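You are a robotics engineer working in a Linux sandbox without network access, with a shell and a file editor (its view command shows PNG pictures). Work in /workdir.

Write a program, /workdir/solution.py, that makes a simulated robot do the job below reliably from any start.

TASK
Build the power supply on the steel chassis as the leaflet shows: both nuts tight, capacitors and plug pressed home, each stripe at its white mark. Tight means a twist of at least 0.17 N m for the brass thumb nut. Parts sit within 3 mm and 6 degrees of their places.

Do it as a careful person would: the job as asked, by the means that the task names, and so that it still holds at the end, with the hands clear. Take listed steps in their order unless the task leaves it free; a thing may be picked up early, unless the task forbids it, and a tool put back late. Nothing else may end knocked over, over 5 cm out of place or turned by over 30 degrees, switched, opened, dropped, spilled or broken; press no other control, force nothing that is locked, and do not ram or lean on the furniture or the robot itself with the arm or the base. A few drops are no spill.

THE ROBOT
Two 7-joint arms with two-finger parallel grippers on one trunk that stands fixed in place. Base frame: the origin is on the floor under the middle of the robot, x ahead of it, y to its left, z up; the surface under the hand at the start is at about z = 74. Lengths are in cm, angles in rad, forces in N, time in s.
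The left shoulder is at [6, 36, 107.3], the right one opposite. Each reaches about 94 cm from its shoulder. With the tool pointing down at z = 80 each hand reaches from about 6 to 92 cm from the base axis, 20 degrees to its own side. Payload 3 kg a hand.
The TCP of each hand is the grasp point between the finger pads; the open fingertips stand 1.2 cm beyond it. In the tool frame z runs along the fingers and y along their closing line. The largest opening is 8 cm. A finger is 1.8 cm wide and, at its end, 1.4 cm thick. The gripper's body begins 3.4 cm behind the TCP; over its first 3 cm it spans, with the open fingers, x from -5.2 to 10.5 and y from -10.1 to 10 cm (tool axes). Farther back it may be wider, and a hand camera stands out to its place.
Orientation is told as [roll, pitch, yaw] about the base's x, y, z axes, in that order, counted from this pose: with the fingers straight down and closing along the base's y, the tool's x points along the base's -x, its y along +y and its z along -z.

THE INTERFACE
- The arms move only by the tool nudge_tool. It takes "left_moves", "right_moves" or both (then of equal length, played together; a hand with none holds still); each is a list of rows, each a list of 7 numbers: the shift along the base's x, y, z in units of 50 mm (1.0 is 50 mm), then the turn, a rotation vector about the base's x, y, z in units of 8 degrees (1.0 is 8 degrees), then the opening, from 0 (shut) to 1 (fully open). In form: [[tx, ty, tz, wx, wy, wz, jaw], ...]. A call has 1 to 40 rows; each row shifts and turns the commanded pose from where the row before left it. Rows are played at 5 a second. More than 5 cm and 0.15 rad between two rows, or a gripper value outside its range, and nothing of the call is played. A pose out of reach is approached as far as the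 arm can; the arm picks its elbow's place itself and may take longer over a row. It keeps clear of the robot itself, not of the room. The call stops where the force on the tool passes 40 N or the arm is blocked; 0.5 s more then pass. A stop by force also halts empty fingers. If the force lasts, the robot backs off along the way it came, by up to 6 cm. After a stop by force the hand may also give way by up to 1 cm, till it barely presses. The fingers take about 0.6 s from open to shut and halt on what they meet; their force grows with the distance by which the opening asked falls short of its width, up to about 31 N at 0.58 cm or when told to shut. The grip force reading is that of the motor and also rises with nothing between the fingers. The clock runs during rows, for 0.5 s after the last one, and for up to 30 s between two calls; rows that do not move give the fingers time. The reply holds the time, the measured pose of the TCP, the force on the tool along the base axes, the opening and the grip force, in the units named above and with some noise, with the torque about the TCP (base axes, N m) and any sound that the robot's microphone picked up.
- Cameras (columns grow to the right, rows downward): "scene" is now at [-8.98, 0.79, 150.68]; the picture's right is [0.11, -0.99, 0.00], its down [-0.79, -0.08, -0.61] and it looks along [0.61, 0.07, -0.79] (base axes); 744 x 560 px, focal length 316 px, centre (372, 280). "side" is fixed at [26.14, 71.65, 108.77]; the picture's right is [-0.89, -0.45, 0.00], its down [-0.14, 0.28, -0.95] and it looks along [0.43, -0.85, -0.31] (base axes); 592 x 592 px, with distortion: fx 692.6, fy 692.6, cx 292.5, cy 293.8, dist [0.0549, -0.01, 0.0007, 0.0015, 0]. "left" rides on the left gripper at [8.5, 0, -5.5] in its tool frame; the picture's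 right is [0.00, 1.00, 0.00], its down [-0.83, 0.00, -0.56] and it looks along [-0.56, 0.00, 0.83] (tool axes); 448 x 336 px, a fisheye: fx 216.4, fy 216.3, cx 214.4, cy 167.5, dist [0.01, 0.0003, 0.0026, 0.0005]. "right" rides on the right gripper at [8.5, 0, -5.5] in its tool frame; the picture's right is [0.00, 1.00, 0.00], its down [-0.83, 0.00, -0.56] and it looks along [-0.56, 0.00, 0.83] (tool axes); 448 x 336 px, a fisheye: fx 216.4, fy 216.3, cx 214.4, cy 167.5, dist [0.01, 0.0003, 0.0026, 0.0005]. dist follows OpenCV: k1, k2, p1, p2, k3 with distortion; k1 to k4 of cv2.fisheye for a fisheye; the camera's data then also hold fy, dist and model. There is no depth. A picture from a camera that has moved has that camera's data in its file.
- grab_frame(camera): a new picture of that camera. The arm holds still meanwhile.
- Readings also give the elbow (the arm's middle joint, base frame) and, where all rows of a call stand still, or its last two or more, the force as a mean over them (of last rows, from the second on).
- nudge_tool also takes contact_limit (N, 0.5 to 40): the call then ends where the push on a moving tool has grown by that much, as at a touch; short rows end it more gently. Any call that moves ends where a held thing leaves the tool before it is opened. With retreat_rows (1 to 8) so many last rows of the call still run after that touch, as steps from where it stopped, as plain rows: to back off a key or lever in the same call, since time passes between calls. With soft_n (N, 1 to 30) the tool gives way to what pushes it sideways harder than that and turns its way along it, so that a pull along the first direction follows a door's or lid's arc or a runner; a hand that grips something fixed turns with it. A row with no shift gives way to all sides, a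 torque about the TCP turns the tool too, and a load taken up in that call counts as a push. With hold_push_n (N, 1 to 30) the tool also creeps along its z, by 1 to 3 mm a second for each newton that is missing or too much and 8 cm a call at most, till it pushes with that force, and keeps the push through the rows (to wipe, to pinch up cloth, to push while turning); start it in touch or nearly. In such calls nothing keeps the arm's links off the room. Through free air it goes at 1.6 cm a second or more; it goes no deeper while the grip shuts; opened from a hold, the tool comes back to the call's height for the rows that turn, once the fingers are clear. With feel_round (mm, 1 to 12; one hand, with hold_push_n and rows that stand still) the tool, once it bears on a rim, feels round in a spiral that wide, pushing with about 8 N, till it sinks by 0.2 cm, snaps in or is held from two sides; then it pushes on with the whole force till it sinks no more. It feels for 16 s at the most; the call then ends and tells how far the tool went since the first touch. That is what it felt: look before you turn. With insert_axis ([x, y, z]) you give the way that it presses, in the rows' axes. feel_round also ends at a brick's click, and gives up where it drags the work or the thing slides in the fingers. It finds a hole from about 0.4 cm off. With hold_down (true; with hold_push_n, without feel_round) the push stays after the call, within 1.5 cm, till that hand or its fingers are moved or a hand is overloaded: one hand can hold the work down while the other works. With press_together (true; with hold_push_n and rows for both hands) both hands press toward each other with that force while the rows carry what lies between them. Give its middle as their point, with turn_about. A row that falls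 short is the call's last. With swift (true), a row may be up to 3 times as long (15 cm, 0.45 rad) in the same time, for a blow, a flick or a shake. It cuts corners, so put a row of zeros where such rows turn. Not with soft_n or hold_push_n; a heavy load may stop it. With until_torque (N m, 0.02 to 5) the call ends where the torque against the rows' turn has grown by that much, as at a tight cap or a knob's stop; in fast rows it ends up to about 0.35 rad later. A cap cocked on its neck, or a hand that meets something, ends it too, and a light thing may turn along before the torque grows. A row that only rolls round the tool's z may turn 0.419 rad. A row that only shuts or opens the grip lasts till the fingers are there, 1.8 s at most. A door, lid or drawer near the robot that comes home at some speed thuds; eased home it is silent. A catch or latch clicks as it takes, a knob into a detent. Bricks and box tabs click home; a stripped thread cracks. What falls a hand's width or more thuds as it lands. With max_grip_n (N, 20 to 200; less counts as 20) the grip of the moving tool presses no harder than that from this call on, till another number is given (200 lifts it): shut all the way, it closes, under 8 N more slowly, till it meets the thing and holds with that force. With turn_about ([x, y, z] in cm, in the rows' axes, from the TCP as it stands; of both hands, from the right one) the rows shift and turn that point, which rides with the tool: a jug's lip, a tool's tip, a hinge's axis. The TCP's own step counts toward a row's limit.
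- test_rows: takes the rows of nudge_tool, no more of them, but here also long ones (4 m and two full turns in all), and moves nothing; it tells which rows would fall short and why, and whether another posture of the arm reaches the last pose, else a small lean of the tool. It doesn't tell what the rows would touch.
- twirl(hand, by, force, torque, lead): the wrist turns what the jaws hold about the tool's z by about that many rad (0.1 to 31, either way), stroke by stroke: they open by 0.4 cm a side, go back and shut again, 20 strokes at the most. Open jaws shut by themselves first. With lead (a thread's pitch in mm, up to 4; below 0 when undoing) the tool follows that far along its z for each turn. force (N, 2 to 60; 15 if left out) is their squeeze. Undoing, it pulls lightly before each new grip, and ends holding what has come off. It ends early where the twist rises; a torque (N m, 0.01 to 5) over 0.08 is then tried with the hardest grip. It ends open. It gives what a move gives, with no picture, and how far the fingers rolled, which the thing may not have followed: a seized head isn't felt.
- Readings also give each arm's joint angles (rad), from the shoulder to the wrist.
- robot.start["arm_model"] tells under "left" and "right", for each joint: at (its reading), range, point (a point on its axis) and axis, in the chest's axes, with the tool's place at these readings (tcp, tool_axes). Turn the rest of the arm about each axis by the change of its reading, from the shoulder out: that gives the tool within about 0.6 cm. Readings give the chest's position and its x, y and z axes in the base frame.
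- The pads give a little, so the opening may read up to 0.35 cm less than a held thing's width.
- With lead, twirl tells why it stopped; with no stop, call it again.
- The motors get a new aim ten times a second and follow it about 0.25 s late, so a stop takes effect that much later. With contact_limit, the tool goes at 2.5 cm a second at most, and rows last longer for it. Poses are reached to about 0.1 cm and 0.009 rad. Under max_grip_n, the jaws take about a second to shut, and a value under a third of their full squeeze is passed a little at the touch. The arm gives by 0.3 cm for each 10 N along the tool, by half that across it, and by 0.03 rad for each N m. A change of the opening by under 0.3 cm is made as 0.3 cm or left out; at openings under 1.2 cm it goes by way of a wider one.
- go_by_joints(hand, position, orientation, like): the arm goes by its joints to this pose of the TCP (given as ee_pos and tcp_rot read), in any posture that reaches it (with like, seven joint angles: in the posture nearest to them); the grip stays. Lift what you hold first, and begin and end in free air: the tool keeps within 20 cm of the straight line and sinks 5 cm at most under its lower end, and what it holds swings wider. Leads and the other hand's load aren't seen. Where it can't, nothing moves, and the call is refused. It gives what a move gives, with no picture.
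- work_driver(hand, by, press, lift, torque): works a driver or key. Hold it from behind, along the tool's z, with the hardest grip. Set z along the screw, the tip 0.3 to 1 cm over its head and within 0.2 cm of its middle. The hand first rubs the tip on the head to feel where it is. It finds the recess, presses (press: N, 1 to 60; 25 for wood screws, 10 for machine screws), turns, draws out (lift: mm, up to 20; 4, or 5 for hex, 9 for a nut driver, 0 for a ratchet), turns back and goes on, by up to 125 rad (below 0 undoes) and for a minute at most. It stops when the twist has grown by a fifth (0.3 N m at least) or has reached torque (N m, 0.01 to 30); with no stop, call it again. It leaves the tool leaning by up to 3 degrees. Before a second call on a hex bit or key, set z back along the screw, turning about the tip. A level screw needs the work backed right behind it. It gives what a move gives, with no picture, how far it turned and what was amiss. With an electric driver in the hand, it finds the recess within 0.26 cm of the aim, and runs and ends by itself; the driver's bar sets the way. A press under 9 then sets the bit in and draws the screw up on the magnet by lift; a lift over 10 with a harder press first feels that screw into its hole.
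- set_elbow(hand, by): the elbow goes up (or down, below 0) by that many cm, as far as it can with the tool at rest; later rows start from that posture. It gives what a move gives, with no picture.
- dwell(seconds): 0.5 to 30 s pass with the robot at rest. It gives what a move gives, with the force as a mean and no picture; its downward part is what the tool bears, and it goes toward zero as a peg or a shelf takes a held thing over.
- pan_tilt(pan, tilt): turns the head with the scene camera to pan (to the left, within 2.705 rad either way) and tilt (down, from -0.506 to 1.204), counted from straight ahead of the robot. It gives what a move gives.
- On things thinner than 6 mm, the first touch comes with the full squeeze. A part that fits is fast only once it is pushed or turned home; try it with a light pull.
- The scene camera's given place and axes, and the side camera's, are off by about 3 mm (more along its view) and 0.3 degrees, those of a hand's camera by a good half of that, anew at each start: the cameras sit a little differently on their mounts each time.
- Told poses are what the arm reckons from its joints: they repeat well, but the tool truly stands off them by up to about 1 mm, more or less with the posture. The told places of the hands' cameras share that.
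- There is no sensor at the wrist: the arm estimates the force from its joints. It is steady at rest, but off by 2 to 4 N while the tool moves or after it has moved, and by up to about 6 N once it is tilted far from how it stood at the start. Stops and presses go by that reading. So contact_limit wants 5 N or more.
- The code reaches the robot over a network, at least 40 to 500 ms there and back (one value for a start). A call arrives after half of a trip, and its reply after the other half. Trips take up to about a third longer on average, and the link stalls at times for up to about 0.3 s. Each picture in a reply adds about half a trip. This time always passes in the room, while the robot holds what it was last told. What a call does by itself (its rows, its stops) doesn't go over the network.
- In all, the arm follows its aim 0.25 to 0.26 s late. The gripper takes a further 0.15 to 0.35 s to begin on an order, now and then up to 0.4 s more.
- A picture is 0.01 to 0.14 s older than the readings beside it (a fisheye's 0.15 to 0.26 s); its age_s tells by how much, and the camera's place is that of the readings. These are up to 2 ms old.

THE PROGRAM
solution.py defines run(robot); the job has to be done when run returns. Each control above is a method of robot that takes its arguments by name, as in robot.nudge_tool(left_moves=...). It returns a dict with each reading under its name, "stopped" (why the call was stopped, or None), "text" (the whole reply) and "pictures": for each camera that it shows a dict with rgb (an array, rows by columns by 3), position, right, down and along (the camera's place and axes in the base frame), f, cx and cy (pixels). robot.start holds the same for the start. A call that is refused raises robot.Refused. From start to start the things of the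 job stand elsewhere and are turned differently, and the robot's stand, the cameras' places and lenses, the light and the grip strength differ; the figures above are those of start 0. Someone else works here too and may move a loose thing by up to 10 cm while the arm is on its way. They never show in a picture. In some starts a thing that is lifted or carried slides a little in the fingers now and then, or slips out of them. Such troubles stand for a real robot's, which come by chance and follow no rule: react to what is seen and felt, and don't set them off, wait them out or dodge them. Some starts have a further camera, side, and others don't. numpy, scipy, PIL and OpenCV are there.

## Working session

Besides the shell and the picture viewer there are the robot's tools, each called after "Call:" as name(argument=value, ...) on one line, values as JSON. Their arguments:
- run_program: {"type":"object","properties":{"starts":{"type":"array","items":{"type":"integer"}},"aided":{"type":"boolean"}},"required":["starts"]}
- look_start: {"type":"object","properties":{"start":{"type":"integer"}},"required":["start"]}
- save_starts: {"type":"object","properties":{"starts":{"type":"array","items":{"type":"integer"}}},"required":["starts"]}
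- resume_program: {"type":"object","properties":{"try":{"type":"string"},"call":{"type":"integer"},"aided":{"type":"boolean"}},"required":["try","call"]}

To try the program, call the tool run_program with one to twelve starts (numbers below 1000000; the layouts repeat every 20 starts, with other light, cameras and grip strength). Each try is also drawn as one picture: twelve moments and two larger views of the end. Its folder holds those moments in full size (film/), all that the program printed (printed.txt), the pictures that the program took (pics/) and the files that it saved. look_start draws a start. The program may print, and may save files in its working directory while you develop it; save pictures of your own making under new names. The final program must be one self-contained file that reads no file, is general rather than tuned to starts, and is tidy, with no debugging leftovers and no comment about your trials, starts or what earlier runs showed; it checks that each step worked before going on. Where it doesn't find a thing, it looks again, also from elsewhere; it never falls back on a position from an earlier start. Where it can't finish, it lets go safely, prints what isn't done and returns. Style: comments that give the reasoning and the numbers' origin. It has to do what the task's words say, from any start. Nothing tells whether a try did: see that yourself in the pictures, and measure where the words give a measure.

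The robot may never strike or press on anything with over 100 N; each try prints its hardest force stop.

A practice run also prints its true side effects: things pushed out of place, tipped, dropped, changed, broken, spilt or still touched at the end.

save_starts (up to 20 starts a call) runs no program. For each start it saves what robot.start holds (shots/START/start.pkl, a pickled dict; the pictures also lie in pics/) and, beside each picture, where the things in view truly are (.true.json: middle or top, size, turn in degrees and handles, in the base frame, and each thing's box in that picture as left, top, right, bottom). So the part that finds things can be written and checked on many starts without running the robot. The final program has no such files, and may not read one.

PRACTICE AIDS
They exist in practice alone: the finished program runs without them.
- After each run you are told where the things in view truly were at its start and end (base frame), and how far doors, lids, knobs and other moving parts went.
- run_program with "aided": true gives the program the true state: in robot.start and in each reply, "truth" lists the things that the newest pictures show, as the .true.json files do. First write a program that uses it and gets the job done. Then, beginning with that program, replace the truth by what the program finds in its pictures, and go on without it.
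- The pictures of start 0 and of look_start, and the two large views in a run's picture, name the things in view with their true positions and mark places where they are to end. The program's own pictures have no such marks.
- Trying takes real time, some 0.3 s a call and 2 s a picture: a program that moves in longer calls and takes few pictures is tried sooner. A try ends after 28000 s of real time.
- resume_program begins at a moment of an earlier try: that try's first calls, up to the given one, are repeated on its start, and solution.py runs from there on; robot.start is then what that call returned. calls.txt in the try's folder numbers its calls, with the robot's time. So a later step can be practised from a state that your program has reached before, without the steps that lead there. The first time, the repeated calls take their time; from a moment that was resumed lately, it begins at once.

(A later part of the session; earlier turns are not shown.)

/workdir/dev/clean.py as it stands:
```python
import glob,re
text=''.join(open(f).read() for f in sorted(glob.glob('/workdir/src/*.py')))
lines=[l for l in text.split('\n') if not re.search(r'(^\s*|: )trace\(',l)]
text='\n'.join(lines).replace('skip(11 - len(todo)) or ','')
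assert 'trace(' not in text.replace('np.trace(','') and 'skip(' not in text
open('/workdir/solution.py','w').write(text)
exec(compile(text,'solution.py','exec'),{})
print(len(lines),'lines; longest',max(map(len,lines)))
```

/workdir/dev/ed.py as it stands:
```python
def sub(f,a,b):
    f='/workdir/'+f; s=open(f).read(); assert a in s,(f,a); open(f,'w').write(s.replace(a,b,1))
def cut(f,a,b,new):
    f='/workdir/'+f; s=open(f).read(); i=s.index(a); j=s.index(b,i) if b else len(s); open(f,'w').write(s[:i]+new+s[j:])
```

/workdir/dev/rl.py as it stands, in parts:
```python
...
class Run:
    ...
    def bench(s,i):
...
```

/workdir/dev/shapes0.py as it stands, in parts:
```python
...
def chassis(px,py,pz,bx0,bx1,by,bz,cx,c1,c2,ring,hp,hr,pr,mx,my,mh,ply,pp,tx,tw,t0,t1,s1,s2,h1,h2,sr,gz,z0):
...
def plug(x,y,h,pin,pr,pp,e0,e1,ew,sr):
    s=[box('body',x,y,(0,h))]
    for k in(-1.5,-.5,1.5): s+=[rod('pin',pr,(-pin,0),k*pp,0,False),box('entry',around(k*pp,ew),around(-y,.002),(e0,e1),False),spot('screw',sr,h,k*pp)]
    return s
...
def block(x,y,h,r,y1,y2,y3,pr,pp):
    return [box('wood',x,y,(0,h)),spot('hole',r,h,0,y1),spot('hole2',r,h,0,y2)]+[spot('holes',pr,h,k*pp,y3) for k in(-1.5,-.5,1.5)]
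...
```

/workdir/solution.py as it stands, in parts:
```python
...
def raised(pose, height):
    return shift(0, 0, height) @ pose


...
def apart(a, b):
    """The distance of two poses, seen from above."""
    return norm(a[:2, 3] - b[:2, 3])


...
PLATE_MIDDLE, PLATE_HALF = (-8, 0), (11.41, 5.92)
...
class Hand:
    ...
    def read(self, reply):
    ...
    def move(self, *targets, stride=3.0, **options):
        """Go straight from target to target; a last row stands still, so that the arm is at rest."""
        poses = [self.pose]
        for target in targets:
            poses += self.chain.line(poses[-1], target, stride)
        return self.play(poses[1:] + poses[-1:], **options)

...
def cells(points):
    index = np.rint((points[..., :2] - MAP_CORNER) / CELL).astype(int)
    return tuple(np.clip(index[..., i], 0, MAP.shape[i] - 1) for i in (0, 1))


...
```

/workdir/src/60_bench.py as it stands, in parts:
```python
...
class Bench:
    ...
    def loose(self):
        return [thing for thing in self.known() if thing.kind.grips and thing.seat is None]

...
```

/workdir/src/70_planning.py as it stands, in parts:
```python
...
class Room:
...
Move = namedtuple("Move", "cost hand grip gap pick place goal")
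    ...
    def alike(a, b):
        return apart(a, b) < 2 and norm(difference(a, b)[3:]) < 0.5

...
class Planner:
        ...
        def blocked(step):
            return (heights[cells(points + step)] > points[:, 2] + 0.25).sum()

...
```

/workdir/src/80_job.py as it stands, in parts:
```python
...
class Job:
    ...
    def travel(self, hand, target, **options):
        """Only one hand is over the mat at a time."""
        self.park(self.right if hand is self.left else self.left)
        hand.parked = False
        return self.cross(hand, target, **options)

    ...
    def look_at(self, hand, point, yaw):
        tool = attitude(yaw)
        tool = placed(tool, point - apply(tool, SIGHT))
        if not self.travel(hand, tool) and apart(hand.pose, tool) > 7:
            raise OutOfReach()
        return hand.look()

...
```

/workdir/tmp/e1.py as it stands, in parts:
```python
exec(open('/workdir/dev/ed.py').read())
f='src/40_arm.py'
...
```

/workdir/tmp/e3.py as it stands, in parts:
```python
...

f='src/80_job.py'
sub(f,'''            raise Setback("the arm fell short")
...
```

```bash
cd /workdir && cat src/40_arm.py; cat src/70_planning.py
```

```text
# ---------------------------------------------------------------------------- the arms

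EMPTY = 0.1     # jaws that are shut on nothing read less than this
TABLE = 74.0    # about; each hand measures it in its own reckoning when its camera is calibrated
TABLE_DEPTH = 60        # from its front to the wall
WRIST = 0, 0, -25, 1    # in the tool's axes
HULL = np.vstack([corners(solid) for solid in body_solids()])


def attitude(yaw, lean=0.0, roll=0.0):
    """The tool turned about the vertical and leaning about its closing line."""
    return turn(z=yaw) @ turn(x=roll) @ turn(y=lean) @ DOWN


def yaw_of(tool):
    return heading(tool, 1) - np.pi / 2


class Chain:
    """An arm's joints, to foresee how it will stand at a pose."""

    def __init__(self, start, side):
        model = start["arm_model"][side]
        chest = raised(shift(*start["chest position"]), -TABLE)
        chest[:3, :3] = np.transpose(start["chest axes"])
        self.rest, self.limits = np.array(model["at"]), np.array(model["range"])
        self.points = apply(chest, model["point"])
        self.axes = model["axis"] @ chest[:3, :3].T
        tool = shift(*model["tcp"])
        tool[:3, :3] = Rotation.from_matrix(np.transpose(model["tool_axes"])).as_matrix()
        self.tool = chest @ tool
        self.joints, self.wall = self.rest, np.inf

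    def forward(self, joints):
        """The tool's pose, and a point on each joint with its axis."""
        turns = Rotation.from_rotvec(self.axes * (joints - self.rest)[:, None]).as_matrix()
        moved, points, axes = np.eye(4), [], []
        for point, axis, rotation in zip(self.points, self.axes, turns):
            points.append(apply(moved, point))
            axes.append(moved[:3, :3] @ axis)
            moved[:3, :3] = moved[:3, :3] @ rotation
            moved[:3, 3] = points[-1] - moved[:3, :3] @ point
        return moved @ self.tool, np.array(points), np.array(axes)

    def follow(self, joints, poses):
        """The joints after passing through the poses with the least motion, or None."""
        scale = np.array([0.03] * 3 + [1] * 3)      # a radian counts as much as a link's length
        for pose in [*poses, *poses[-1:] * 4]:
            tool, points, axes = self.forward(joints)
            miss = scale * difference(pose, tool)
            effect = scale * np.hstack([np.cross(axes, tool[:3, 3] - points), axes])
            joints = joints + effect @ np.linalg.solve(effect.T @ effect + 1e-3 * np.eye(6), miss)
        return joints if norm(miss) < 0.01 else None

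    def slack(self, joints):
        """The yaw that would bring the last joint to the middle of its range."""
        return (self.limits[6].mean() - joints[6]) * np.sign(self.axes[6, 2])

    def middle_yaw(self, pose):
        """The tool's yaw at this place that has the last joint in the middle of its range."""
        def bearing(tool):
            x, y, _ = tool[:3, 3] - self.points[0]
            return np.arctan2(y, x)
        return wrap(yaw_of(self.tool)) + bearing(pose) - bearing(self.tool) + self.slack(self.rest)

    def coordinates(self, pose):
        """Place, yaw, lean and roll. The yaw is counted so that it never passes the wrist's stops;
        half a turn off the middle, it counts to the side to which the wrist is wound now."""
        yaw, roll, lean = Rotation.from_matrix((pose @ DOWN)[:3, :3]).as_euler("ZXY")
        middle = self.middle_yaw(pose) - 0.15 * self.slack(self.joints)
        return np.r_[pose[:3, 3], middle + wrap(yaw - middle), lean, roll]

    def line(self, start, end, stride, swing=0.13):
        """Poses from start to end, at most stride cm and swing rad apart. The way bows out where
        the wrist would pass within 32 cm of the shoulder, for from 24 cm the elbow folds no farther;
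        and it keeps the hand 3 cm off the wall, even if it then ends short."""
        start, end = self.coordinates(start), self.coordinates(end)
        count = max(norm((end - start)[:3]) / stride, norm((end - start)[3:]) / swing, 1)
        while True:
            poses = np.array([placed(attitude(*step[3:]), step[:3])
                              for step in np.linspace(start, end, int(np.ceil(count)) + 1)])
            wrists = (poses @ WRIST)[:, :2] - self.points[0, :2]
            reach = norm(wrists, axis=1)
            poses[:, :2, 3] += wrists * np.maximum(min(32, reach[0], reach[-1]) / reach - 1, 0)[:, None]
            overshoot = poses[:, 0, 3] + (poses[:, 0, :3] @ HULL.T).max(1) + 3 - self.wall
            poses[:, 0, 3] -= np.maximum(overshoot - max(overshoot[0], 0), 0)
            excess = norm(np.diff(poses[:, :3, 3], axis=0), axis=1).max() / stride
            if excess < 1.01:
                return list(poses[1:])
            count *= excess


class Setback(Exception):
    """A step went wrong in a way that a new look and another try may mend."""


class OutOfReach(Setback):
    """A setback that another posture of the arm may mend."""

    def __init__(self):
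        super().__init__("the arm fell short")


class Mishap(Setback):
    """A setback by which things near the hand may have been moved."""


class Hand:
    """One arm with its gripper and camera."""

    ROW_UNITS = np.array([5] * 3 + [8 * DEG] * 3)

    def __init__(self, robot, side):
        self.robot, self.side, self.table = robot, side, TABLE
        self.chain = Chain(robot.start, side)
        # Its load; that part's pose in the tool's axes; a view, and that pose, as it was gripped.
        self.part = self.held = self.as_gripped = None
        self.read(robot.start)
        self.jaw = FULL_OPENING
        self.mount = inv(raised(self.pose, TABLE)) @ told_camera(robot.start["pictures"][side])
        self.parked = False

    def read(self, reply):
        position, angles, self.force, self.moment, self.chain.joints = (
            np.array(reply[f"{self.side}_{name}"])
            for name in ("ee_pos", "tcp_rot", "wrist_force", "moment", "joint angles"))
        self.pose = raised(shift(*position), -self.table) @ turn(*angles) @ DOWN
        self.opening = reply[f"{self.side}_width"]
        self.reply = reply
        if self.part:
            self.part.pose = self.pose @ self.held
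        return reply["stopped"] or ""

    def play(self, poses, **options):
        """Pass through the poses, a row for each. Tells whether it stopped early."""
        for first in range(0, len(poses), 40):
            way = [self.pose, *poses[first:first + 40]]
            rows = [[*(difference(b, a) / self.ROW_UNITS).round(5).tolist(), self.jaw / FULL_OPENING]
                    for a, b in zip(way, way[1:])]
            stopped = self.read(self.robot.nudge_tool(**{f"{self.side}_moves": rows}, **options))
            if self.part and (self.opening < EMPTY or "left the tool" in stopped):
                raise Mishap(f"the {self.part.kind.name} slipped out")
            if stopped or not self.is_at(way[-1], 2):
                return bool(stopped)
        return False

    def move(self, *targets, stride=3.0, **options):
        """Go straight from target to target; a last row stands still, so that the arm is at rest."""
        poses = [self.pose]
        for target in targets:
            poses += self.chain.line(poses[-1], target, stride)
        return self.play(poses[1:] + poses[-1:], **options)

    def stand(self, rows=2, **options):
        return self.play([self.pose] * rows, **options)

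    def set_jaws(self, opening):
        self.jaw = min(float(opening), FULL_OPENING)
        self.stand(3)

    def rest(self, seconds):
        self.read(self.robot.dwell(seconds=seconds))

    def look(self):
        """A picture is up to 0.26 s older than the readings, so the arm has to rest first."""
        self.rest(0.5)
        picture = self.robot.grab_frame(camera=self.side)["pictures"][self.side]
        return View(picture, self.side, self.pose, self.mount, self.opening)

    def is_at(self, target, within=0.5):
        miss = difference(target, self.pose)
        return norm(miss[:3]) < within and norm(miss[3:]) < 0.06

    def approach(self, target):
        """A slow move near things, which has to arrive; it would stop at a touch."""
        touched = all(self.move(target, stride=0.45, contact_limit=10) for _ in range(2))
        if not self.is_at(target):
            raise Mishap("the hand met something") if touched else OutOfReach()

    def settle(self, target, within=0.035):
        """The joints stick and leave the tool up to 1 mm off: shift it sideways till it is there."""
        for _ in range(5):
            miss = difference(target, self.pose)[:2]
            if norm(miss) < within:
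                break
            self.play([shift(*0.85 * miss, 0) @ self.pose])

    def lower(self, height, stride=0.15, limit=6):
        """Straight down till a touch. The force reading drifts on the way, so a stop counts only
        if a second one comes at the same place. Gives how far above the height it ends."""
        stopped = False
        for _ in range(3):
            start = self.pose
            drop = start[2, 3] - height
            steps = np.linspace(0, -drop, int(abs(drop) / stride) + 2)[1:]
            if stopped:     # it may bear on something already
                steps = np.r_[np.arange(-0.06, max(-drop, -0.31), -0.06), steps[steps < -0.35], -drop]
            stopped = self.play([raised(start, step) for step in steps], contact_limit=limit)
            if not stopped or start[2, 3] - self.pose[2, 3] < 0.1 or self.pose[2, 3] < height + 0.1:
                break
        return self.pose[2, 3] - height

    def feel(self, width, push):
        """Press down and feel round, in a spiral so many mm wide, for the way in."""
        self.stand(5, hold_push_n=push, feel_round=width, insert_axis=[0, 0, -1])

    def twirl(self, angle):
        """Run a nut down its M5 thread, whose pitch is 0.8 mm. Tells whether it came to a stop."""
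        stopped = self.read(self.robot.twirl(hand=self.side, by=angle, torque=0.25, lead=0.8))
        self.jaw = self.opening
        return bool(stopped)

    def wring(self):
        """Turn a nut on with the full grip, up to 0.3 N m, near which the pads slip. Gives the twist.

        The joints' friction adds about 0.1 N m to the reading, so that is first read with open
        jaws; and a reading scatters by 0.05 N m, so three in a row are averaged.
        """
        def twist():
            self.play([self.pose @ turn(z=angle) for angle in (0.025, 0.05)])
            return self.moment[2]

        self.move(self.pose @ turn(z=-1.1))
        idle = np.mean([twist() for _ in range(7)][2:])
        self.set_jaws(0)
        twists = []
        while len(twists) < 6 or len(twists) < 13 and np.mean(twists[-3:]) < 0.3:
            twists.append(twist() - idle)
        trace("wring", idle, np.array(twists))
        return np.convolve(twists, np.ones(3) / 3, "valid").max()

    def raise_elbow(self):
        """Turns of the tool let the arm's plane tip to the side, where reach and clearance are
        unknown. Tells whether that had to be mended."""
        tipped = abs(np.sin(self.chain.joints[1:3]).prod()) > 0.22
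        if tipped:
            self.read(self.robot.set_elbow(hand=self.side, by=30))
        return tipped

    def unwind(self, pose):
        """Go by the joints to a pose with the tool down, into the posture that the plans foresee."""
        like = self.chain.follow(self.chain.rest, self.chain.line(self.chain.tool, pose, 5))
        self.read(self.robot.go_by_joints(
            hand=self.side, position=raised(pose, self.table)[:3, 3].tolist(), orientation=[0, 0, 0],
            like=(self.chain.rest if like is None else like).tolist()))


# ---------------------------------------------------------------------------- planning

@lru_cache(maxsize=None)
def hand_points(shut, opened):
    """Points on the fingers from one opening to the other, and on the rest of the hand."""
    return cloud(finger_solids(shut) + finger_solids(opened), 0.65), cloud(body_solids(), 1.3)


class Room:
    """How high the bench is everywhere, with a margin. A hand that is clear of that is also
    clear all the way up, and all the way down to there."""

    def __init__(self, bench, but=None, margin=0.0):
        self.heights = bench.heights(but)
        # From 7 cm beside the mat on lie the neighbours' leads and cardboard, up to 1.3 cm high.
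        litter = 1.3 * ~spread_out(bench.mat, 5 / CELL).any(0)
        self.for_body = spread_out(np.maximum(self.heights, litter), 3 + margin / CELL) + 0.25 + margin
        self.for_fingers = spread_out(self.heights, 1 + margin / CELL) + 0.12 + margin

    @staticmethod
    def depth(heights, points, poses):
        points = points @ poses[:, :3, :3].transpose(0, 2, 1) + poses[:, None, :3, 3]
        return (heights[cells(points)] - points[..., 2]).max(1)

    def lack(self, poses, shut, opened, load=None):
        """By how much the hand, with the points of its load, is too low at each of the poses."""
        poses = np.reshape(poses, (-1, 4, 4))
        fingers, body = hand_points(round(shut, 1), round(opened, 1))
        fingers = fingers if load is None else np.vstack([fingers, load])
        return np.maximum(self.depth(self.for_fingers, fingers, poses),
                          self.depth(self.for_body, body, poses))

    def free_spots(self, mat, count):
        """The places on the mat that are farthest from everything, within easy reach, and rather
        not by the table's front, over which a part might roll."""
        free = cv2.distanceTransform((self.heights <= 0).astype(np.uint8), cv2.DIST_L2, 5) * CELL
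        inland = cv2.distanceTransform(mat.astype(np.uint8), cv2.DIST_L2, 5) * CELL
        worth = np.minimum(free, 12) - 0.08 * norm(MAP - [48, -8], axis=-1) - 99 * (inland < 4)
        worth -= 0.3 * np.maximum(MAP[mat][:, 0].min() + 10 - MAP[..., 0], 0)
        worth[free < 4] = -99     # the heat sink reaches 3.6 cm from its middle
        for _ in range(count):
            cell = np.unravel_index(worth.argmax(), worth.shape)
            if worth[cell] > -50:
                yield shift(*MAP[cell], 0)
            worth[norm(MAP - MAP[cell], axis=-1) < 7] = -99


def holds(kind, grips, pose, leans):
    """The ways to grip a part as it rests, with a level closing line: grip and tool pose."""
    for grip in grips:
        if grip.line and abs(pose[2, :3] @ grip.line) > 0.3:
            continue
        line, point = grip.heading(pose), apply(pose, grip.point)
        if grip.line == Z:      # on the part's ends, the fingertips have to stay above its pins
            point[2] = apply(pose, kind.pins)[:, 2].max() + 1.3
        yaws = (heading(pose) + np.arange(0, FULL_TURN - 0.01, 0.5 / max(grip.width, 2)) if line is None
                else line + grip.askew + np.array([-0.5, 0.5]) * np.pi)
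        for yaw, lean in product(yaws, leans):
            yield grip, placed(attitude(yaw, lean * DEG), point)


def allowed_drop(kind):
    """The fingertips may reach below a low part, which then sinks the last bit by itself."""
    return 0.7 if kind in DISCS else 0.4 if kind in (RECTIFIER, NUT) else 0


def lean_and_roll(pose):
    return np.arctan2(pose[2, 0], -pose[2, 2]), np.arcsin(np.clip(pose[2, 1], -1, 1))


def strain(hand, room, poses):
    """How awkward the arm stands at the poses, which it passes in turn; inf where it cannot."""
    chain, cost = hand.chain, 0.0
    joints, last = chain.rest, chain.tool
    for pose in poses:
        way = chain.line(last, pose, 8, 0.3)
        joints, last = chain.follow(joints, way), pose
        if joints is None or apart(way[-1], pose) > 0.01:
            return np.inf
        to_stop = np.minimum(joints - chain.limits[:, 0], chain.limits[:, 1] - joints)
        to_stop[3] = min(to_stop[3], joints[3] - 0.6)      # a straight elbow cannot feel or steer
        to_stop[4:] -= 0.15                                # the wrist's angles are less well foreseen
        wrist = chain.forward(joints)[1][5]
        shell = wrist + 7.5 * np.array([[0, 0, -1], [1, 0, 0], [0.7, 0, -0.7], [0, -0.7, -0.7]])
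        if to_stop.min() < 0.07 or (room.for_body[cells(shell)] > shell[:, 2]).any():
            return np.inf
        cost += (0.2 / (to_stop + 0.03)).sum() + (norm((wrist - chain.points[0])[:2]) / 65) ** 4
    return cost


# pick and place are poses of the tool; goal is that of the part.
Move = namedtuple("Move", "cost hand grip gap pick place goal")

LEANS = range(-35, 56, 5)     # farther, camera or socket would touch the table
RELEASE_GAP = 0.35


def carries(room, kind, grips, pose, goals, leans):
    """Every grip by which a part can go from its pose to one of the goals."""
    moves, drop = [], allowed_drop(kind)
    for grip, pick in holds(kind, grips, pose, leans):
        lean, roll = lean_and_roll((goals @ inv(grip.squeezed(pick, pose))).transpose(1, 2, 0))
        some = (abs(roll) < 0.3) & (-39 * DEG < lean) & (lean < 56 * DEG)
        if not some.any():
            continue
        # The fingers come down with a good gap to the part if that costs no height.
        lift, gap = min((max(room.lack(pick, grip.width, grip.span() + 2 * gap)[0], 0) - 0.1 * gap, gap)
                        for gap in (0.8, 0.35))
        pick = raised(pick, lift + 0.1 * gap)
        held = grip.squeezed(pick, pose)
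        enough = min(0.42, 0.5 * norm(np.subtract(grip.high, grip.low)))
        if grip.bite(held) < enough:
            continue
        places = goals[some] @ inv(held)
        lacks = np.maximum(room.lack(places, grip.width, grip.width + 2 * RELEASE_GAP) - drop, 0)
        for goal, place, lack, end_lean in zip(goals[some], places, lacks, lean[some]):
            higher = inv(place) @ raised(place, lack)
            bite = grip.bite(inv(higher) @ held)
            if bite >= enough:
                cost = 3 * (0.9 - bite) + lift + lack - gap + grip.makeshift + 2 * abs(grip.askew)
                cost += 0.8 * abs(lean_and_roll(pick)[0]) + 1.2 * abs(end_lean)
                moves.append(Move(cost, None, grip, gap, pick @ higher, place @ higher, goal))
    return moves


def failed_before(part, hand, move):
    """How much speaks against a move because it is like those that went wrong."""
    def alike(a, b):
        return apart(a, b) < 2 and norm(difference(a, b)[3:]) < 0.5

    return sum((1 + (hand is failed.hand)) * (0.25 + alike(move.pick, failed.pick) + 0.5 * alike(move.place, failed.place))
               for failed in part.failures if apart(move.pick, failed.pick) < 4)


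def best_move(hands, room, moves, part, seat):
    """The move and hand that do best when the arm's posture is counted in, or None."""
    def rough_cost(hand, move):
        """The wrist's turn and the reach, which are quick to tell. A nut is run down in strokes
        of half a turn, for which the wrist best starts wound back by half of that."""
        ends, wound = (move.pick, move.place), 1.5 * (seat.way == "screw")
        twist = [hand.chain.coordinates(end)[3] - hand.chain.middle_yaw(end) - wound for end in ends]
        reach = [norm(end[:2, 3] - hand.chain.points[0, :2]) for end in ends]
        cost = 0.08 * np.square(twist).sum() + (max(reach) / 75) ** 4 + 0.5 * hand.parked
        return move.cost + cost + failed_before(part, hand, move)

    def within_reach(hand):
        """The roughly best moves that the hand can make; the farther down, the more are skipped."""
        ranked = sorted(moves, key=partial(rough_cost, hand))
        for rank in np.unique(np.geomspace(8, 7 + len(moves), 40).round()) - 8 if moves else ():
            move = ranked[int(rank)]
            cost = strain(hand, room, [raised(move.pick, 5), move.pick, raised(move.place, 5), move.place])
            if cost < np.inf:
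                yield move._replace(cost=rough_cost(hand, move) + cost / 2, hand=hand)

    return min((move for hand in hands for move in islice(within_reach(hand), 4)),
               key=lambda move: move.cost, default=None)


# Where a part is to go: its pose on a base (None for the table), how far above that it first
# meets a stud or the holes, and how it gets from there into place.
Seat = namedtuple("Seat", "base pose entry way")
TABLE_SEAT = Seat(None, None, 0, "lay")


def ways_round(pose, period):
    return np.array([pose @ turn(z=yaw) for yaw in np.arange(0, FULL_TURN - 0.01, period or np.pi / 12)])


class Planner:
    """Chooses the next move that brings a part nearer to its seat on the chassis."""

    def __init__(self, bench, hands, part, seat):
        self.bench, self.hands, self.part, self.kind, self.seat = bench, hands, part, part.kind, seat
        self.room = Room(bench, but=part)

    def best(self, pose, seats, leans, makeshift=False):
        """The best move to any of the seats, each given with its poses; and that seat."""
        grips = self.kind.upturned_grips if tilt(pose) > 2.3 else self.kind.grips
        found, grips = [], [grip for grip in grips if makeshift or not grip.makeshift]
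        for seat, goals in seats:
            moves = carries(self.room, self.kind, grips, pose, goals, leans)
            found.append((best_move(self.hands, self.room, moves, self.part, seat), seat))
        return min((pair for pair in found if pair[0]), key=lambda pair: pair[0].cost, default=None)

    def on_table(self, rests, spots):
        """Free spots; one to which the part has been brought in vain comes last."""
        spots = sorted(self.room.free_spots(self.bench.mat, spots),
                       key=lambda spot: sum(apart(spot, pose) < 4 for pose in self.part.stopovers))
        return [(TABLE_SEAT, ways_round(spot, 0) @ rest) for spot in spots for rest in rests]

    def stands(self):
        """Where the part can stand upright; one with pins only in the block's holes."""
        if self.kind not in (CAPACITOR, PLUG):
            return self.on_table([np.eye(4)], 3)
        block = self.bench.block
        rests, period = ((PLUG_REST,), FULL_TURN) if self.kind is PLUG else (CAPACITOR_RESTS, 0)
        rests = [shift(0, y, BLOCK_TOP) for y in rests]
        return [(Seat(block, rest, 0.7, "stand"), ways_round(block.pose @ rest, period)) for rest in rests
                if self.room.heights[cells((block.pose @ rest)[:3, 3])] < BLOCK_TOP + 1]

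    def forward(self, pose):
        """A move to the seat; for a part that is not upright, one that rights it by a quarter turn."""
        if tilt(pose) < 0.3:
            goals = ways_round(self.seat.base.pose @ self.seat.pose, self.kind.period)
            lean = tilt(pose) / DEG
            return self.best(pose, [(self.seat, goals)], (0, lean, -lean) if self.kind.leans(pose) else (0,))
        if tilt(pose) < 1.8:
            return self.best(pose, self.stands(), LEANS)
        sides = [[rest for rest in rests if 1.3 < tilt(rest) < 1.8] for rests in (self.kind.rests, self.kind.tumbles)]
        return self.best(pose, self.on_table(sides[0] or sides[1], 3), LEANS)

    def overturn(self, pose):
        """A part that cannot be righted from one side gets onto the other by way of its top."""
        tops = [rest for rest in self.kind.tumbles if tilt(rest) > 3 and 1.3 < tilt(pose) < 1.8]
        return self.best(pose, self.on_table(tops, 3), LEANS)

    def sideways(self, pose, then):
        """A move to a free spot, and a heading there, from which then() finds a move."""
        rest = resting(self.kind.solids, pose)
        if self.kind.leans(pose):
            rest = max([np.eye(4), *self.kind.rests, *self.kind.tumbles], key=lambda rest: rest[2, :3] @ pose[2, :3])
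        for seat, goals in self.on_table([rest], 20) if tilt(rest) > 0.3 else self.stands():
            onward = [(then(goal), goal) for goal in goals[::2]]
            onward = sorted((plan[0].cost, number, goal) for number, (plan, goal) in enumerate(onward) if plan)
            for count in (3, len(onward)) if onward else ():
                goals = np.array([goal for *_, goal in onward[:count]])
                plan = self.best(pose, [(seat, goals)], LEANS[1::2], makeshift=True)
                if plan:
                    return plan
        return None

    def shove(self, pose):
        """A push with the shut fingertips that brings a cornered part onto more level ground."""
        points, heights = apply(pose, cloud(self.kind.solids, 0.4)), self.room.heights
        middle, with_part, moves = points.mean(0) * [1, 1, 0], Room(self.bench), []

        def blocked(step):
            return (heights[cells(points + step)] > points[:, 2] + 0.25).sum()

        for bearing, quarter in product(np.arange(24) * FULL_TURN / 24, range(4)):
            step = apply(turn(z=bearing), [CELL, 0, 0])
            tool = attitude(bearing + quarter * np.pi / 2)
            way = np.array([placed(tool, middle + n * step) for n in range(-32, 32)])
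            lowest = self.room.lack(way, 0, 0)
            touch = (with_part.lack(way[:32], 0, 0) > lowest[:32] + 0.1).argmax()
            top = points[(points - middle) @ step < 0, 2].max()
            for count in (10, 16, 24) if touch > 1 else ():
                z, goal = lowest[touch - 2:touch + count + 1].max(), middle + count * step
                bite = top - (z - 1.22)
                if bite > 0.15 and max(blocked(n * step) for n in range(count)) == blocked(0) and self.bench.mat[cells(goal)]:
                    uneven = heights[norm(MAP - goal[:2], axis=-1) < 4.5].std()
                    # Away from the table's edge is safer, should the part roll on.
                    cost = 5 * uneven - 2 * min(bite, 0.8) - 0.5 * np.cos(bearing)
                    moves.append(Move(cost, None, None, 0, raised(way[touch - 2], z), raised(way[touch + count], z), None))
        return best_move(self.hands, self.room, moves, self.part, TABLE_SEAT)

    def next_move(self, pose):
        plan = self.forward(pose)
        if plan and failed_before(self.part, plan[0].hand, plan[0]) < 4:
            return plan
        plan = self.sideways(pose, self.forward) or plan
        if plan or any(rest[2, :3] @ pose[2, :3] > 0.9 for rest in self.kind.rests):
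            return plan
        return self.overturn(pose) or self.sideways(pose, self.overturn)


def steps(chassis):
    """The leaflet's steps 2 to 9: what goes where on the chassis."""
    def on_stud(stud, z, way="thread"):
        return Seat(chassis, shift(*stud[:2], z), stud[2] - z, way)

    def on_board(y):
        return Seat(chassis, shift(0, y, BOARD_TOP), 0.7, "press")

    return [(RUBBER_DISC, on_stud(LONG_STUD, PLATE_TOP)), (TRANSFORMER, on_stud(LONG_STUD, 1.9)),
            (RUBBER_DISC, on_stud(LONG_STUD, 4.9)), (STEEL_DISC, on_stud(LONG_STUD, 5.2)),
            (SINK, on_stud(SHORT_STUD, PLATE_TOP)), (RECTIFIER, on_stud(SHORT_STUD, 1.8)),
            # The low nut goes first: the palm that turns it sweeps over the long stud.
            (NUT, on_stud(SHORT_STUD, 2.7, "screw")), (NUT, on_stud(LONG_STUD, 5.5, "screw")),
            *((CAPACITOR, on_board(y)) for y in CAPACITOR_SEATS), (PLUG, on_board(PLUG_SEAT))]
```

```bash
cd /workdir && ls old old/src_c4 | head -40; grep -rn '^"""' old/src_c4/* | head; ls pics | head -30; cat src/60_bench.py
```

```text
old:
src_c4
src_c5
src_c6
src_c7
src_c8
src_c9
src_ctx3

old/src_c4:
10_geometry.py
20_shapes.py
25_kinds.py
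30_vision.py
40_arm.py
50_finding.py
60_bench.py
70_planning.py
80_job.py


# ---------------------------------------------------------------------------- the bench

class Thing:
    """One piece of the kit. Its pose is None while it is not known, its seat till it is fitted;
    bound_for is where it was last being taken, stopovers where it has been laid on the way;
    failures are the moves with it that went wrong."""

    def __init__(self, kind):
        self.kind, self.failures, self.stopovers = kind, [], []
        self.pressed = self.misfit = False
        self.pose = self.last_seen = self.bound_for = self.seat = None

    def peg(self):
        """A loose disc up in the air lies on a peg of the peg board: that peg and its share of board."""
        on_peg = self.kind in DISCS and abs(self.pose[2, 3] - PEG_TOP) < 0.55 and self.bound_for is None
        return [rod("board", 3.5, (-PEG_TOP, -1)), rod("peg", 1.2, (-1, 0))] if on_peg else []


CONVINCING, SURE = 0.55, 0.7    # true sightings mostly score over 0.8, look-alikes under 0.5


class Bench:
    """Where everything is."""

    def __init__(self):
        # In the order of the search: what is found no longer misleads the search for the rest.
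        self.things = [Thing(kind) for kind in (
            CHASSIS, TRANSFORMER, CAPACITOR, CAPACITOR, PLUG, RUBBER_DISC, RUBBER_DISC,
            STEEL_DISC, BLOCK, SINK, NUT, NUT, RECTIFIER)]
        self.chassis, self.block = (self.of_kind(kind)[0] for kind in (CHASSIS, BLOCK))
        self.fixtures = np.zeros(MAP.shape[:2], np.float32)
        self.mat = np.ones(MAP.shape[:2], bool)

    def table_edge(self):
        """The x of the table's front, which is 3.3 cm before what is found of the mat."""
        return MAP[self.mat][:, 0].min() - 3.3

    def of_kind(self, kind):
        return [thing for thing in self.things if thing.kind is kind]

    def known(self, but=None):
        return [thing for thing in self.things if thing.pose is not None and thing is not but]

    def lost(self):
        return [thing for thing in self.things if thing.pose is None]

    def loose(self):
        return [thing for thing in self.known() if thing.kind.grips and thing.seat is None]

    def note(self, thing, pose):
        """Take down a new pose, or None for a lost thing. What is on the chassis goes with it."""
        if thing is self.chassis and pose is not None:
            for part in self.things:
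                if part.seat is not None:
                    part.pose = pose @ part.seat
                elif part in self.loose() and (abs((inv(thing.last_seen) @ part.pose)[:2, 3] - PLATE_MIDDLE) < PLATE_HALF).all():
                    part.pose = at_height(pose, 0) @ inv(at_height(thing.last_seen, 0)) @ part.pose
        thing.pose, thing.last_seen = pose, thing.pose if pose is None else pose

    def map_surroundings(self, views):
        """Find the mat, and the tall things by it: the leaflet and a neighbour's test rig."""
        self.mat = biggest_patch(cv2.blur(from_above(views, "mat", 0), (9, 9)) > 0.9)
        if not self.mat.any():
            raise Setback("the mat was not found")
        # The rig begins with a blue supply, 10 cm high on a base; no part of the kit shows 50 cm2
        # of blue. Meters stand on its outer side, and a leaflet of their own behind them.
        blue = from_above(views, "blue", 1.5) * (MAP[..., 0] < self.table_edge() + 53)
        supply = MAP[biggest_patch(cv2.blur(blue, (7, 7)) > 0.5)]
        if len(supply) * CELL ** 2 > 50:
            outward = np.array([1, np.sign(supply[:, 1].mean())])
            x, y = np.moveaxis(MAP * outward - (supply * outward).min(0) + 0.5, -1, 0)
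            self.fixtures = np.clip((x - 8) * LEAFLET_SLOPE, 12, 27) * (x > 0) * (y > 0)
        near_mat = spread_out(self.mat, 10 / CELL) > 0
        foot = find_leaflet(views, near_mat & (MAP[..., 0] > self.table_edge() + 18))
        if foot is None:
            raise Setback("the leaflet was not found")
        x, y = np.moveaxis((MAP - foot[:2, 3]) @ foot[:2, :2], -1, 0)
        sheet = np.clip(x * LEAFLET_SLOPE, 0, 27) * (abs(y) < LEAFLET_HALF_WIDTH + 0.7)
        self.fixtures = np.maximum(self.fixtures, sheet).astype(np.float32)
        return foot

    def search(self, views, things, fallen=False, least=SURE):
        """Look for lost things in these views; a fallen one may lie any way, on other things."""
        # Things are laid out on the mat or just off it, and may be moved by up to 10 cm.
        allowed = (spread_out(self.mat, 14 / CELL) > 0) & (self.fixtures < 3) & (MAP[..., 0] > self.table_edge() - 1)
        heights, unexplained = self.heights(), [copy(view) for view in views]

        def take_out(thing):
            for view in unexplained:
                view.hide(thing.kind.solids + thing.peg(), thing.pose)

        def staged(thing, pose):
            return [self.staged(view, thing, pose) for view in best_views(views, thing.kind, pose)]

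        def possible(seen):
            """It is neither sunk into the table, nor just its twin once more."""
            return seen and apply(seen.pose, corners(seen.kind.solids[0]))[:, 2].min() > -0.5 < seen.pose[2, 3] and all(
                norm(difference(seen.pose, twin.pose)[:3]) > 1.2 for twin in self.known() if twin.kind is seen.kind)

        for thing in self.known():
            if thing not in (self.chassis, self.block):
                take_out(thing)
        for thing in things:
            kind, choices = thing.kind, [(thing.kind.rests, allowed)]
            if fallen:
                lying = [np.eye(4), *(rest for rest in kind.rests if tilt(rest) > 1), *kind.tumbles]
                choices += [([raised(rest, z) for rest in lying], allowed & (spread_out(abs(heights - z) < 0.5, 4) > 0))
                            for z in (0, PLATE_TOP, BOARD_TOP, 4, 5.2)]
            found = [identify(kind, guesses, unexplained) for rests, where in choices
                     for guesses in likely_places(kind, rests, unexplained, where, 6)]
            found += [identify(kind, [pose], staged(thing, pose))
                      for pose in (thing.last_seen, thing.bound_for) if pose is not None]
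            found = sorted(filter(possible, found), key=lambda seen: -seen.score)
            if fallen and kind.grips:
                found = [leaning(seen, staged(thing, seen.pose))
                         for seen in distinct(found)[:3] if seen.score > 0.5 * found[0].score]
            best = best_of(filter(possible, found))
            if best and best.score > least:
                self.note(thing, best.pose)
                take_out(thing)
            trace("search", thing, found)

    def map_peg_board(self):
        """Each disc that was found on its peg tells a square of the board, in line with the others."""
        discs = [thing for thing in self.known() if thing.peg()]
        for disc in discs:
            x, y = max((difference(other.pose, disc.pose)[:2] for other in discs), key=norm)
            pose = shift(*disc.pose[:2, 3], PEG_TOP) @ turn(z=np.arctan2(y, x))
            board, peg = disc.peg()
            stamp(self.fixtures, [board._replace(round=False), peg], pose)

    def heights(self, but=None):
        heights = self.fixtures.copy()
        for thing in self.known(but):
            stamp(heights, thing.kind.solids, thing.pose)
        return heights

    def grounded(self, thing):
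        """The thing's pose, at just the height of what it rests on if it is near that."""
        if thing in (self.chassis, self.block):
            return raised(thing.pose, -thing.pose[2, 3])
        points = apply(thing.pose, thing.kind.points)
        foot = thing.pose[2, 3] if tilt(thing.pose) < 0.1 else points[:, 2].min()    # pins go in holes
        gaps = self.heights(but=thing)[cells(points)] - foot
        gap = gaps[abs(gaps).argmin()]
        return raised(thing.pose, gap if abs(gap) < 0.6 else 0)

    def staged(self, view, thing, pose):
        """The view with the other things as its scenery, less the pixels where they hide this one."""
        own = view.faces_and_depth(thing.kind.solids, pose)[1]
        view, nearest = copy(view), np.full_like(own, 1e3)
        for number, other in enumerate(self.known(thing)):
            faces, depth = view.faces_and_depth(other.kind.solids, other.pose)
            view.scenery = np.where(depth < nearest, -faces - 100 * number, view.scenery)
            view.alike = np.where(depth < nearest, thing.kind.colour in other.kind.colours, view.alike)
            nearest = np.minimum(nearest, depth)
        view.covered = spread_out((nearest < own - 0.4) & (own < 1e3), 2) > 0
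        return view.within(~view.covered)

    def accept(self, thing, pose, convincing):
        self.note(thing, pose if convincing else None)
        if not convincing:
            raise Setback(f"the {thing.kind.name} is not where it was")
        return pose

    def measure_base(self, base, view, **options):
        """Bring the pose of the chassis or the block up to date; what stands on it has moved along."""
        guess = at_height(base.pose, 0)
        self.note(base, fit_outline(base.kind, guess, self.staged(view, base, guess)))
        if apart(base.pose, guess) > 0.3:
            self.note(base, fit_outline(base.kind, base.pose, self.staged(view, base, base.pose)))
        found = fit_print(base.kind, [base.pose, guess], self.staged(view, base, base.pose), **options)
        trace("base", base, found.pose, found.share, difference(found.pose, guess))
        self.accept(base, shift(*found.pose[:2, 3], 0) @ turn(z=heading(found.pose)), found.share > 0.4)
        return found

    def measure(self, part, views, guesses, rise=0.0, tip=0.0):
        """Bring the pose of a part up to date. If it is not there, it counts as lost."""
        kind, views = part.kind, [self.staged(view, part, guesses[0]) for view in views]
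        if kind.leans(guesses[0]):
            rise, tip = max(rise, 0.1), max(tip, 0.05)
        found = best_of(sighting(kind, guess, views, rise, tip) for guess in guesses)
        if kind.period == FULL_TURN or found.score < 0.8:      # a keyed part is tried every way round
            turned = identify(kind, guesses, views, rise)
            turned = turned and sighting(kind, turned.pose, views, rise, tip)
            # From above its lid, a lying capacitor shows neither lid nor pins.
            if turned and turned.score > found.score * (1.1 if can_roll(kind, found.pose) else 1):
                found = turned
        pose = nearest_alike(found.pose, guesses[0], kind.period)
        gone = shown_share(views[-1], kind, pose) > 0.4 and overlap(kind, pose, views[-1:])[0] < 0.2
        trace("part", part, pose, found.overlap, overlap(kind, pose, views[-1:])[0], found.score, difference(pose, guesses[0]))
        return self.accept(part, pose, found.score > CONVINCING and not gone)
```

```bash
cd /workdir && ls -t tmp/*.png | head -50; ls tmp | grep -i leaf; ls runs | head -20
```

```text
tmp/mb.png
tmp/ma.png
tmp/m.png
tmp/m2.png
tmp/m1.png
tmp/m0.png
002_start2
003_start2
004_start7
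005_start0
005_start12
005_start15
005_start4
005_start6
005_start9
006_start10
007_start12
008_start16
008_start3
008_start5
008_start6
009_start1
009_start16
010_start14
010_start2
011_start14
```

```bash
cd /workdir && cat > src/00_head.py <<'E'
"""Build the power supply on the steel chassis.

The leaflet's order: rubber disc, transformer, rubber disc and steel disc over the long stud; heat
sink and rectifier over the short one; both thumb nuts, tight; the two capacitors, each with its
stripe at the white mark; the plug.

Holes leave a millimetre or two of play, which is less than the cameras' told places are good for.
So the program uses the hand cameras only, calibrates them on the circuit board, and finds each
thing by fitting a drawing of its shape to the pictures. It keeps a map of heights, against which it
plans every grip and every way. A part that lies on its side is first stood up, one with pins in the
wooden block. Each part is watched in the fingers, felt into its seat and measured there before the
next is fetched. If anything is amiss, the hands let go and rise, what is in doubt is looked for
anew, and the step is tried again in another way.
"""

E
python3 - <<'E'
exec(open('dev/ed.py').read())
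sub('src/80_job.py','''        if not self.travel(hand, tool) and apart(hand.pose, tool) > 7:
''','''        if not self.travel(hand, tool) and apart(hand.pose, tool) > 10:     # up to there it is still in view
''')
E
python3 dev/clean.py; awk 'length>120' solution.py
```

```text
2193 lines; longest 129
                elif part in self.loose() and (abs((inv(thing.last_seen) @ part.pose)[:2, 3] - PLATE_MIDDLE) < PLATE_HALF).all():
    return sum((1 + (hand is failed.hand)) * (0.25 + alike(move.pick, failed.pick) + 0.5 * alike(move.place, failed.place))
                if bite > 0.15 and max(blocked(n * step) for n in range(count)) == blocked(0) and self.bench.mat[cells(goal)]:
                    moves.append(Move(cost, None, None, 0, raised(way[touch - 2], z), raised(way[touch + count], z), None))
```

```bash
cd /workdir && python3 - <<'E'
exec(open('dev/ed.py').read())
sub('src/80_job.py','''> 10:     # up to there it is still in view
''','''> 10:
''')
sub('src/60_bench.py','''                elif part in self.loose() and (abs((inv(thing.last_seen) @ part.pose)[:2, 3] - PLATE_MIDDLE) < PLATE_HALF).all():
''','''                elif part in self.loose() and over_plate(inv(thing.last_seen) @ part.pose):
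''')
sub('src/60_bench.py','''CONVINCING, SURE =''','''def over_plate(pose):
    """Whether a pose in the chassis's axes is over its steel plate."""
    return (abs(pose[:2, 3] - PLATE_MIDDLE) < PLATE_HALF).all()


CONVINCING, SURE =''')
sub('src/70_planning.py','''    return sum((1 + (hand is failed.hand)) * (0.25 + alike(move.pick, failed.pick) + 0.5 * alike(move.place, failed.place))
               for failed in part.failures if apart(move.pick, failed.pick) < 4)
''','''    return sum((0.25 + alike(move.pick, failed.pick) + 0.5 * alike(move.place, failed.place))
               * (1 + (hand is failed.hand)) for failed in part.failures if apart(move.pick, failed.pick) < 4)
''')
sub('src/70_planning.py','''                if bite > 0.15 and max(blocked(n * step) for n in range(count)) == blocked(0) and self.bench.mat[cells(goal)]:
''','''                if (bite > 0.15 and self.bench.mat[cells(goal)]
                        and max(blocked(n * step) for n in range(count)) == blocked(0)):
''')
sub('src/70_planning.py','''                    moves.append(Move(cost, None, None, 0, raised(way[touch - 2], z), raised(way[touch + count], z), None))
''','''                    begin, end = raised(way[touch - 2], z), raised(way[touch + count], z)
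                    moves.append(Move(cost, None, None, 0, begin, end, None))
''')
E
python3 dev/clean.py; cp solution.py old/solution_v1.py
```

```text
2200 lines; longest 120
```

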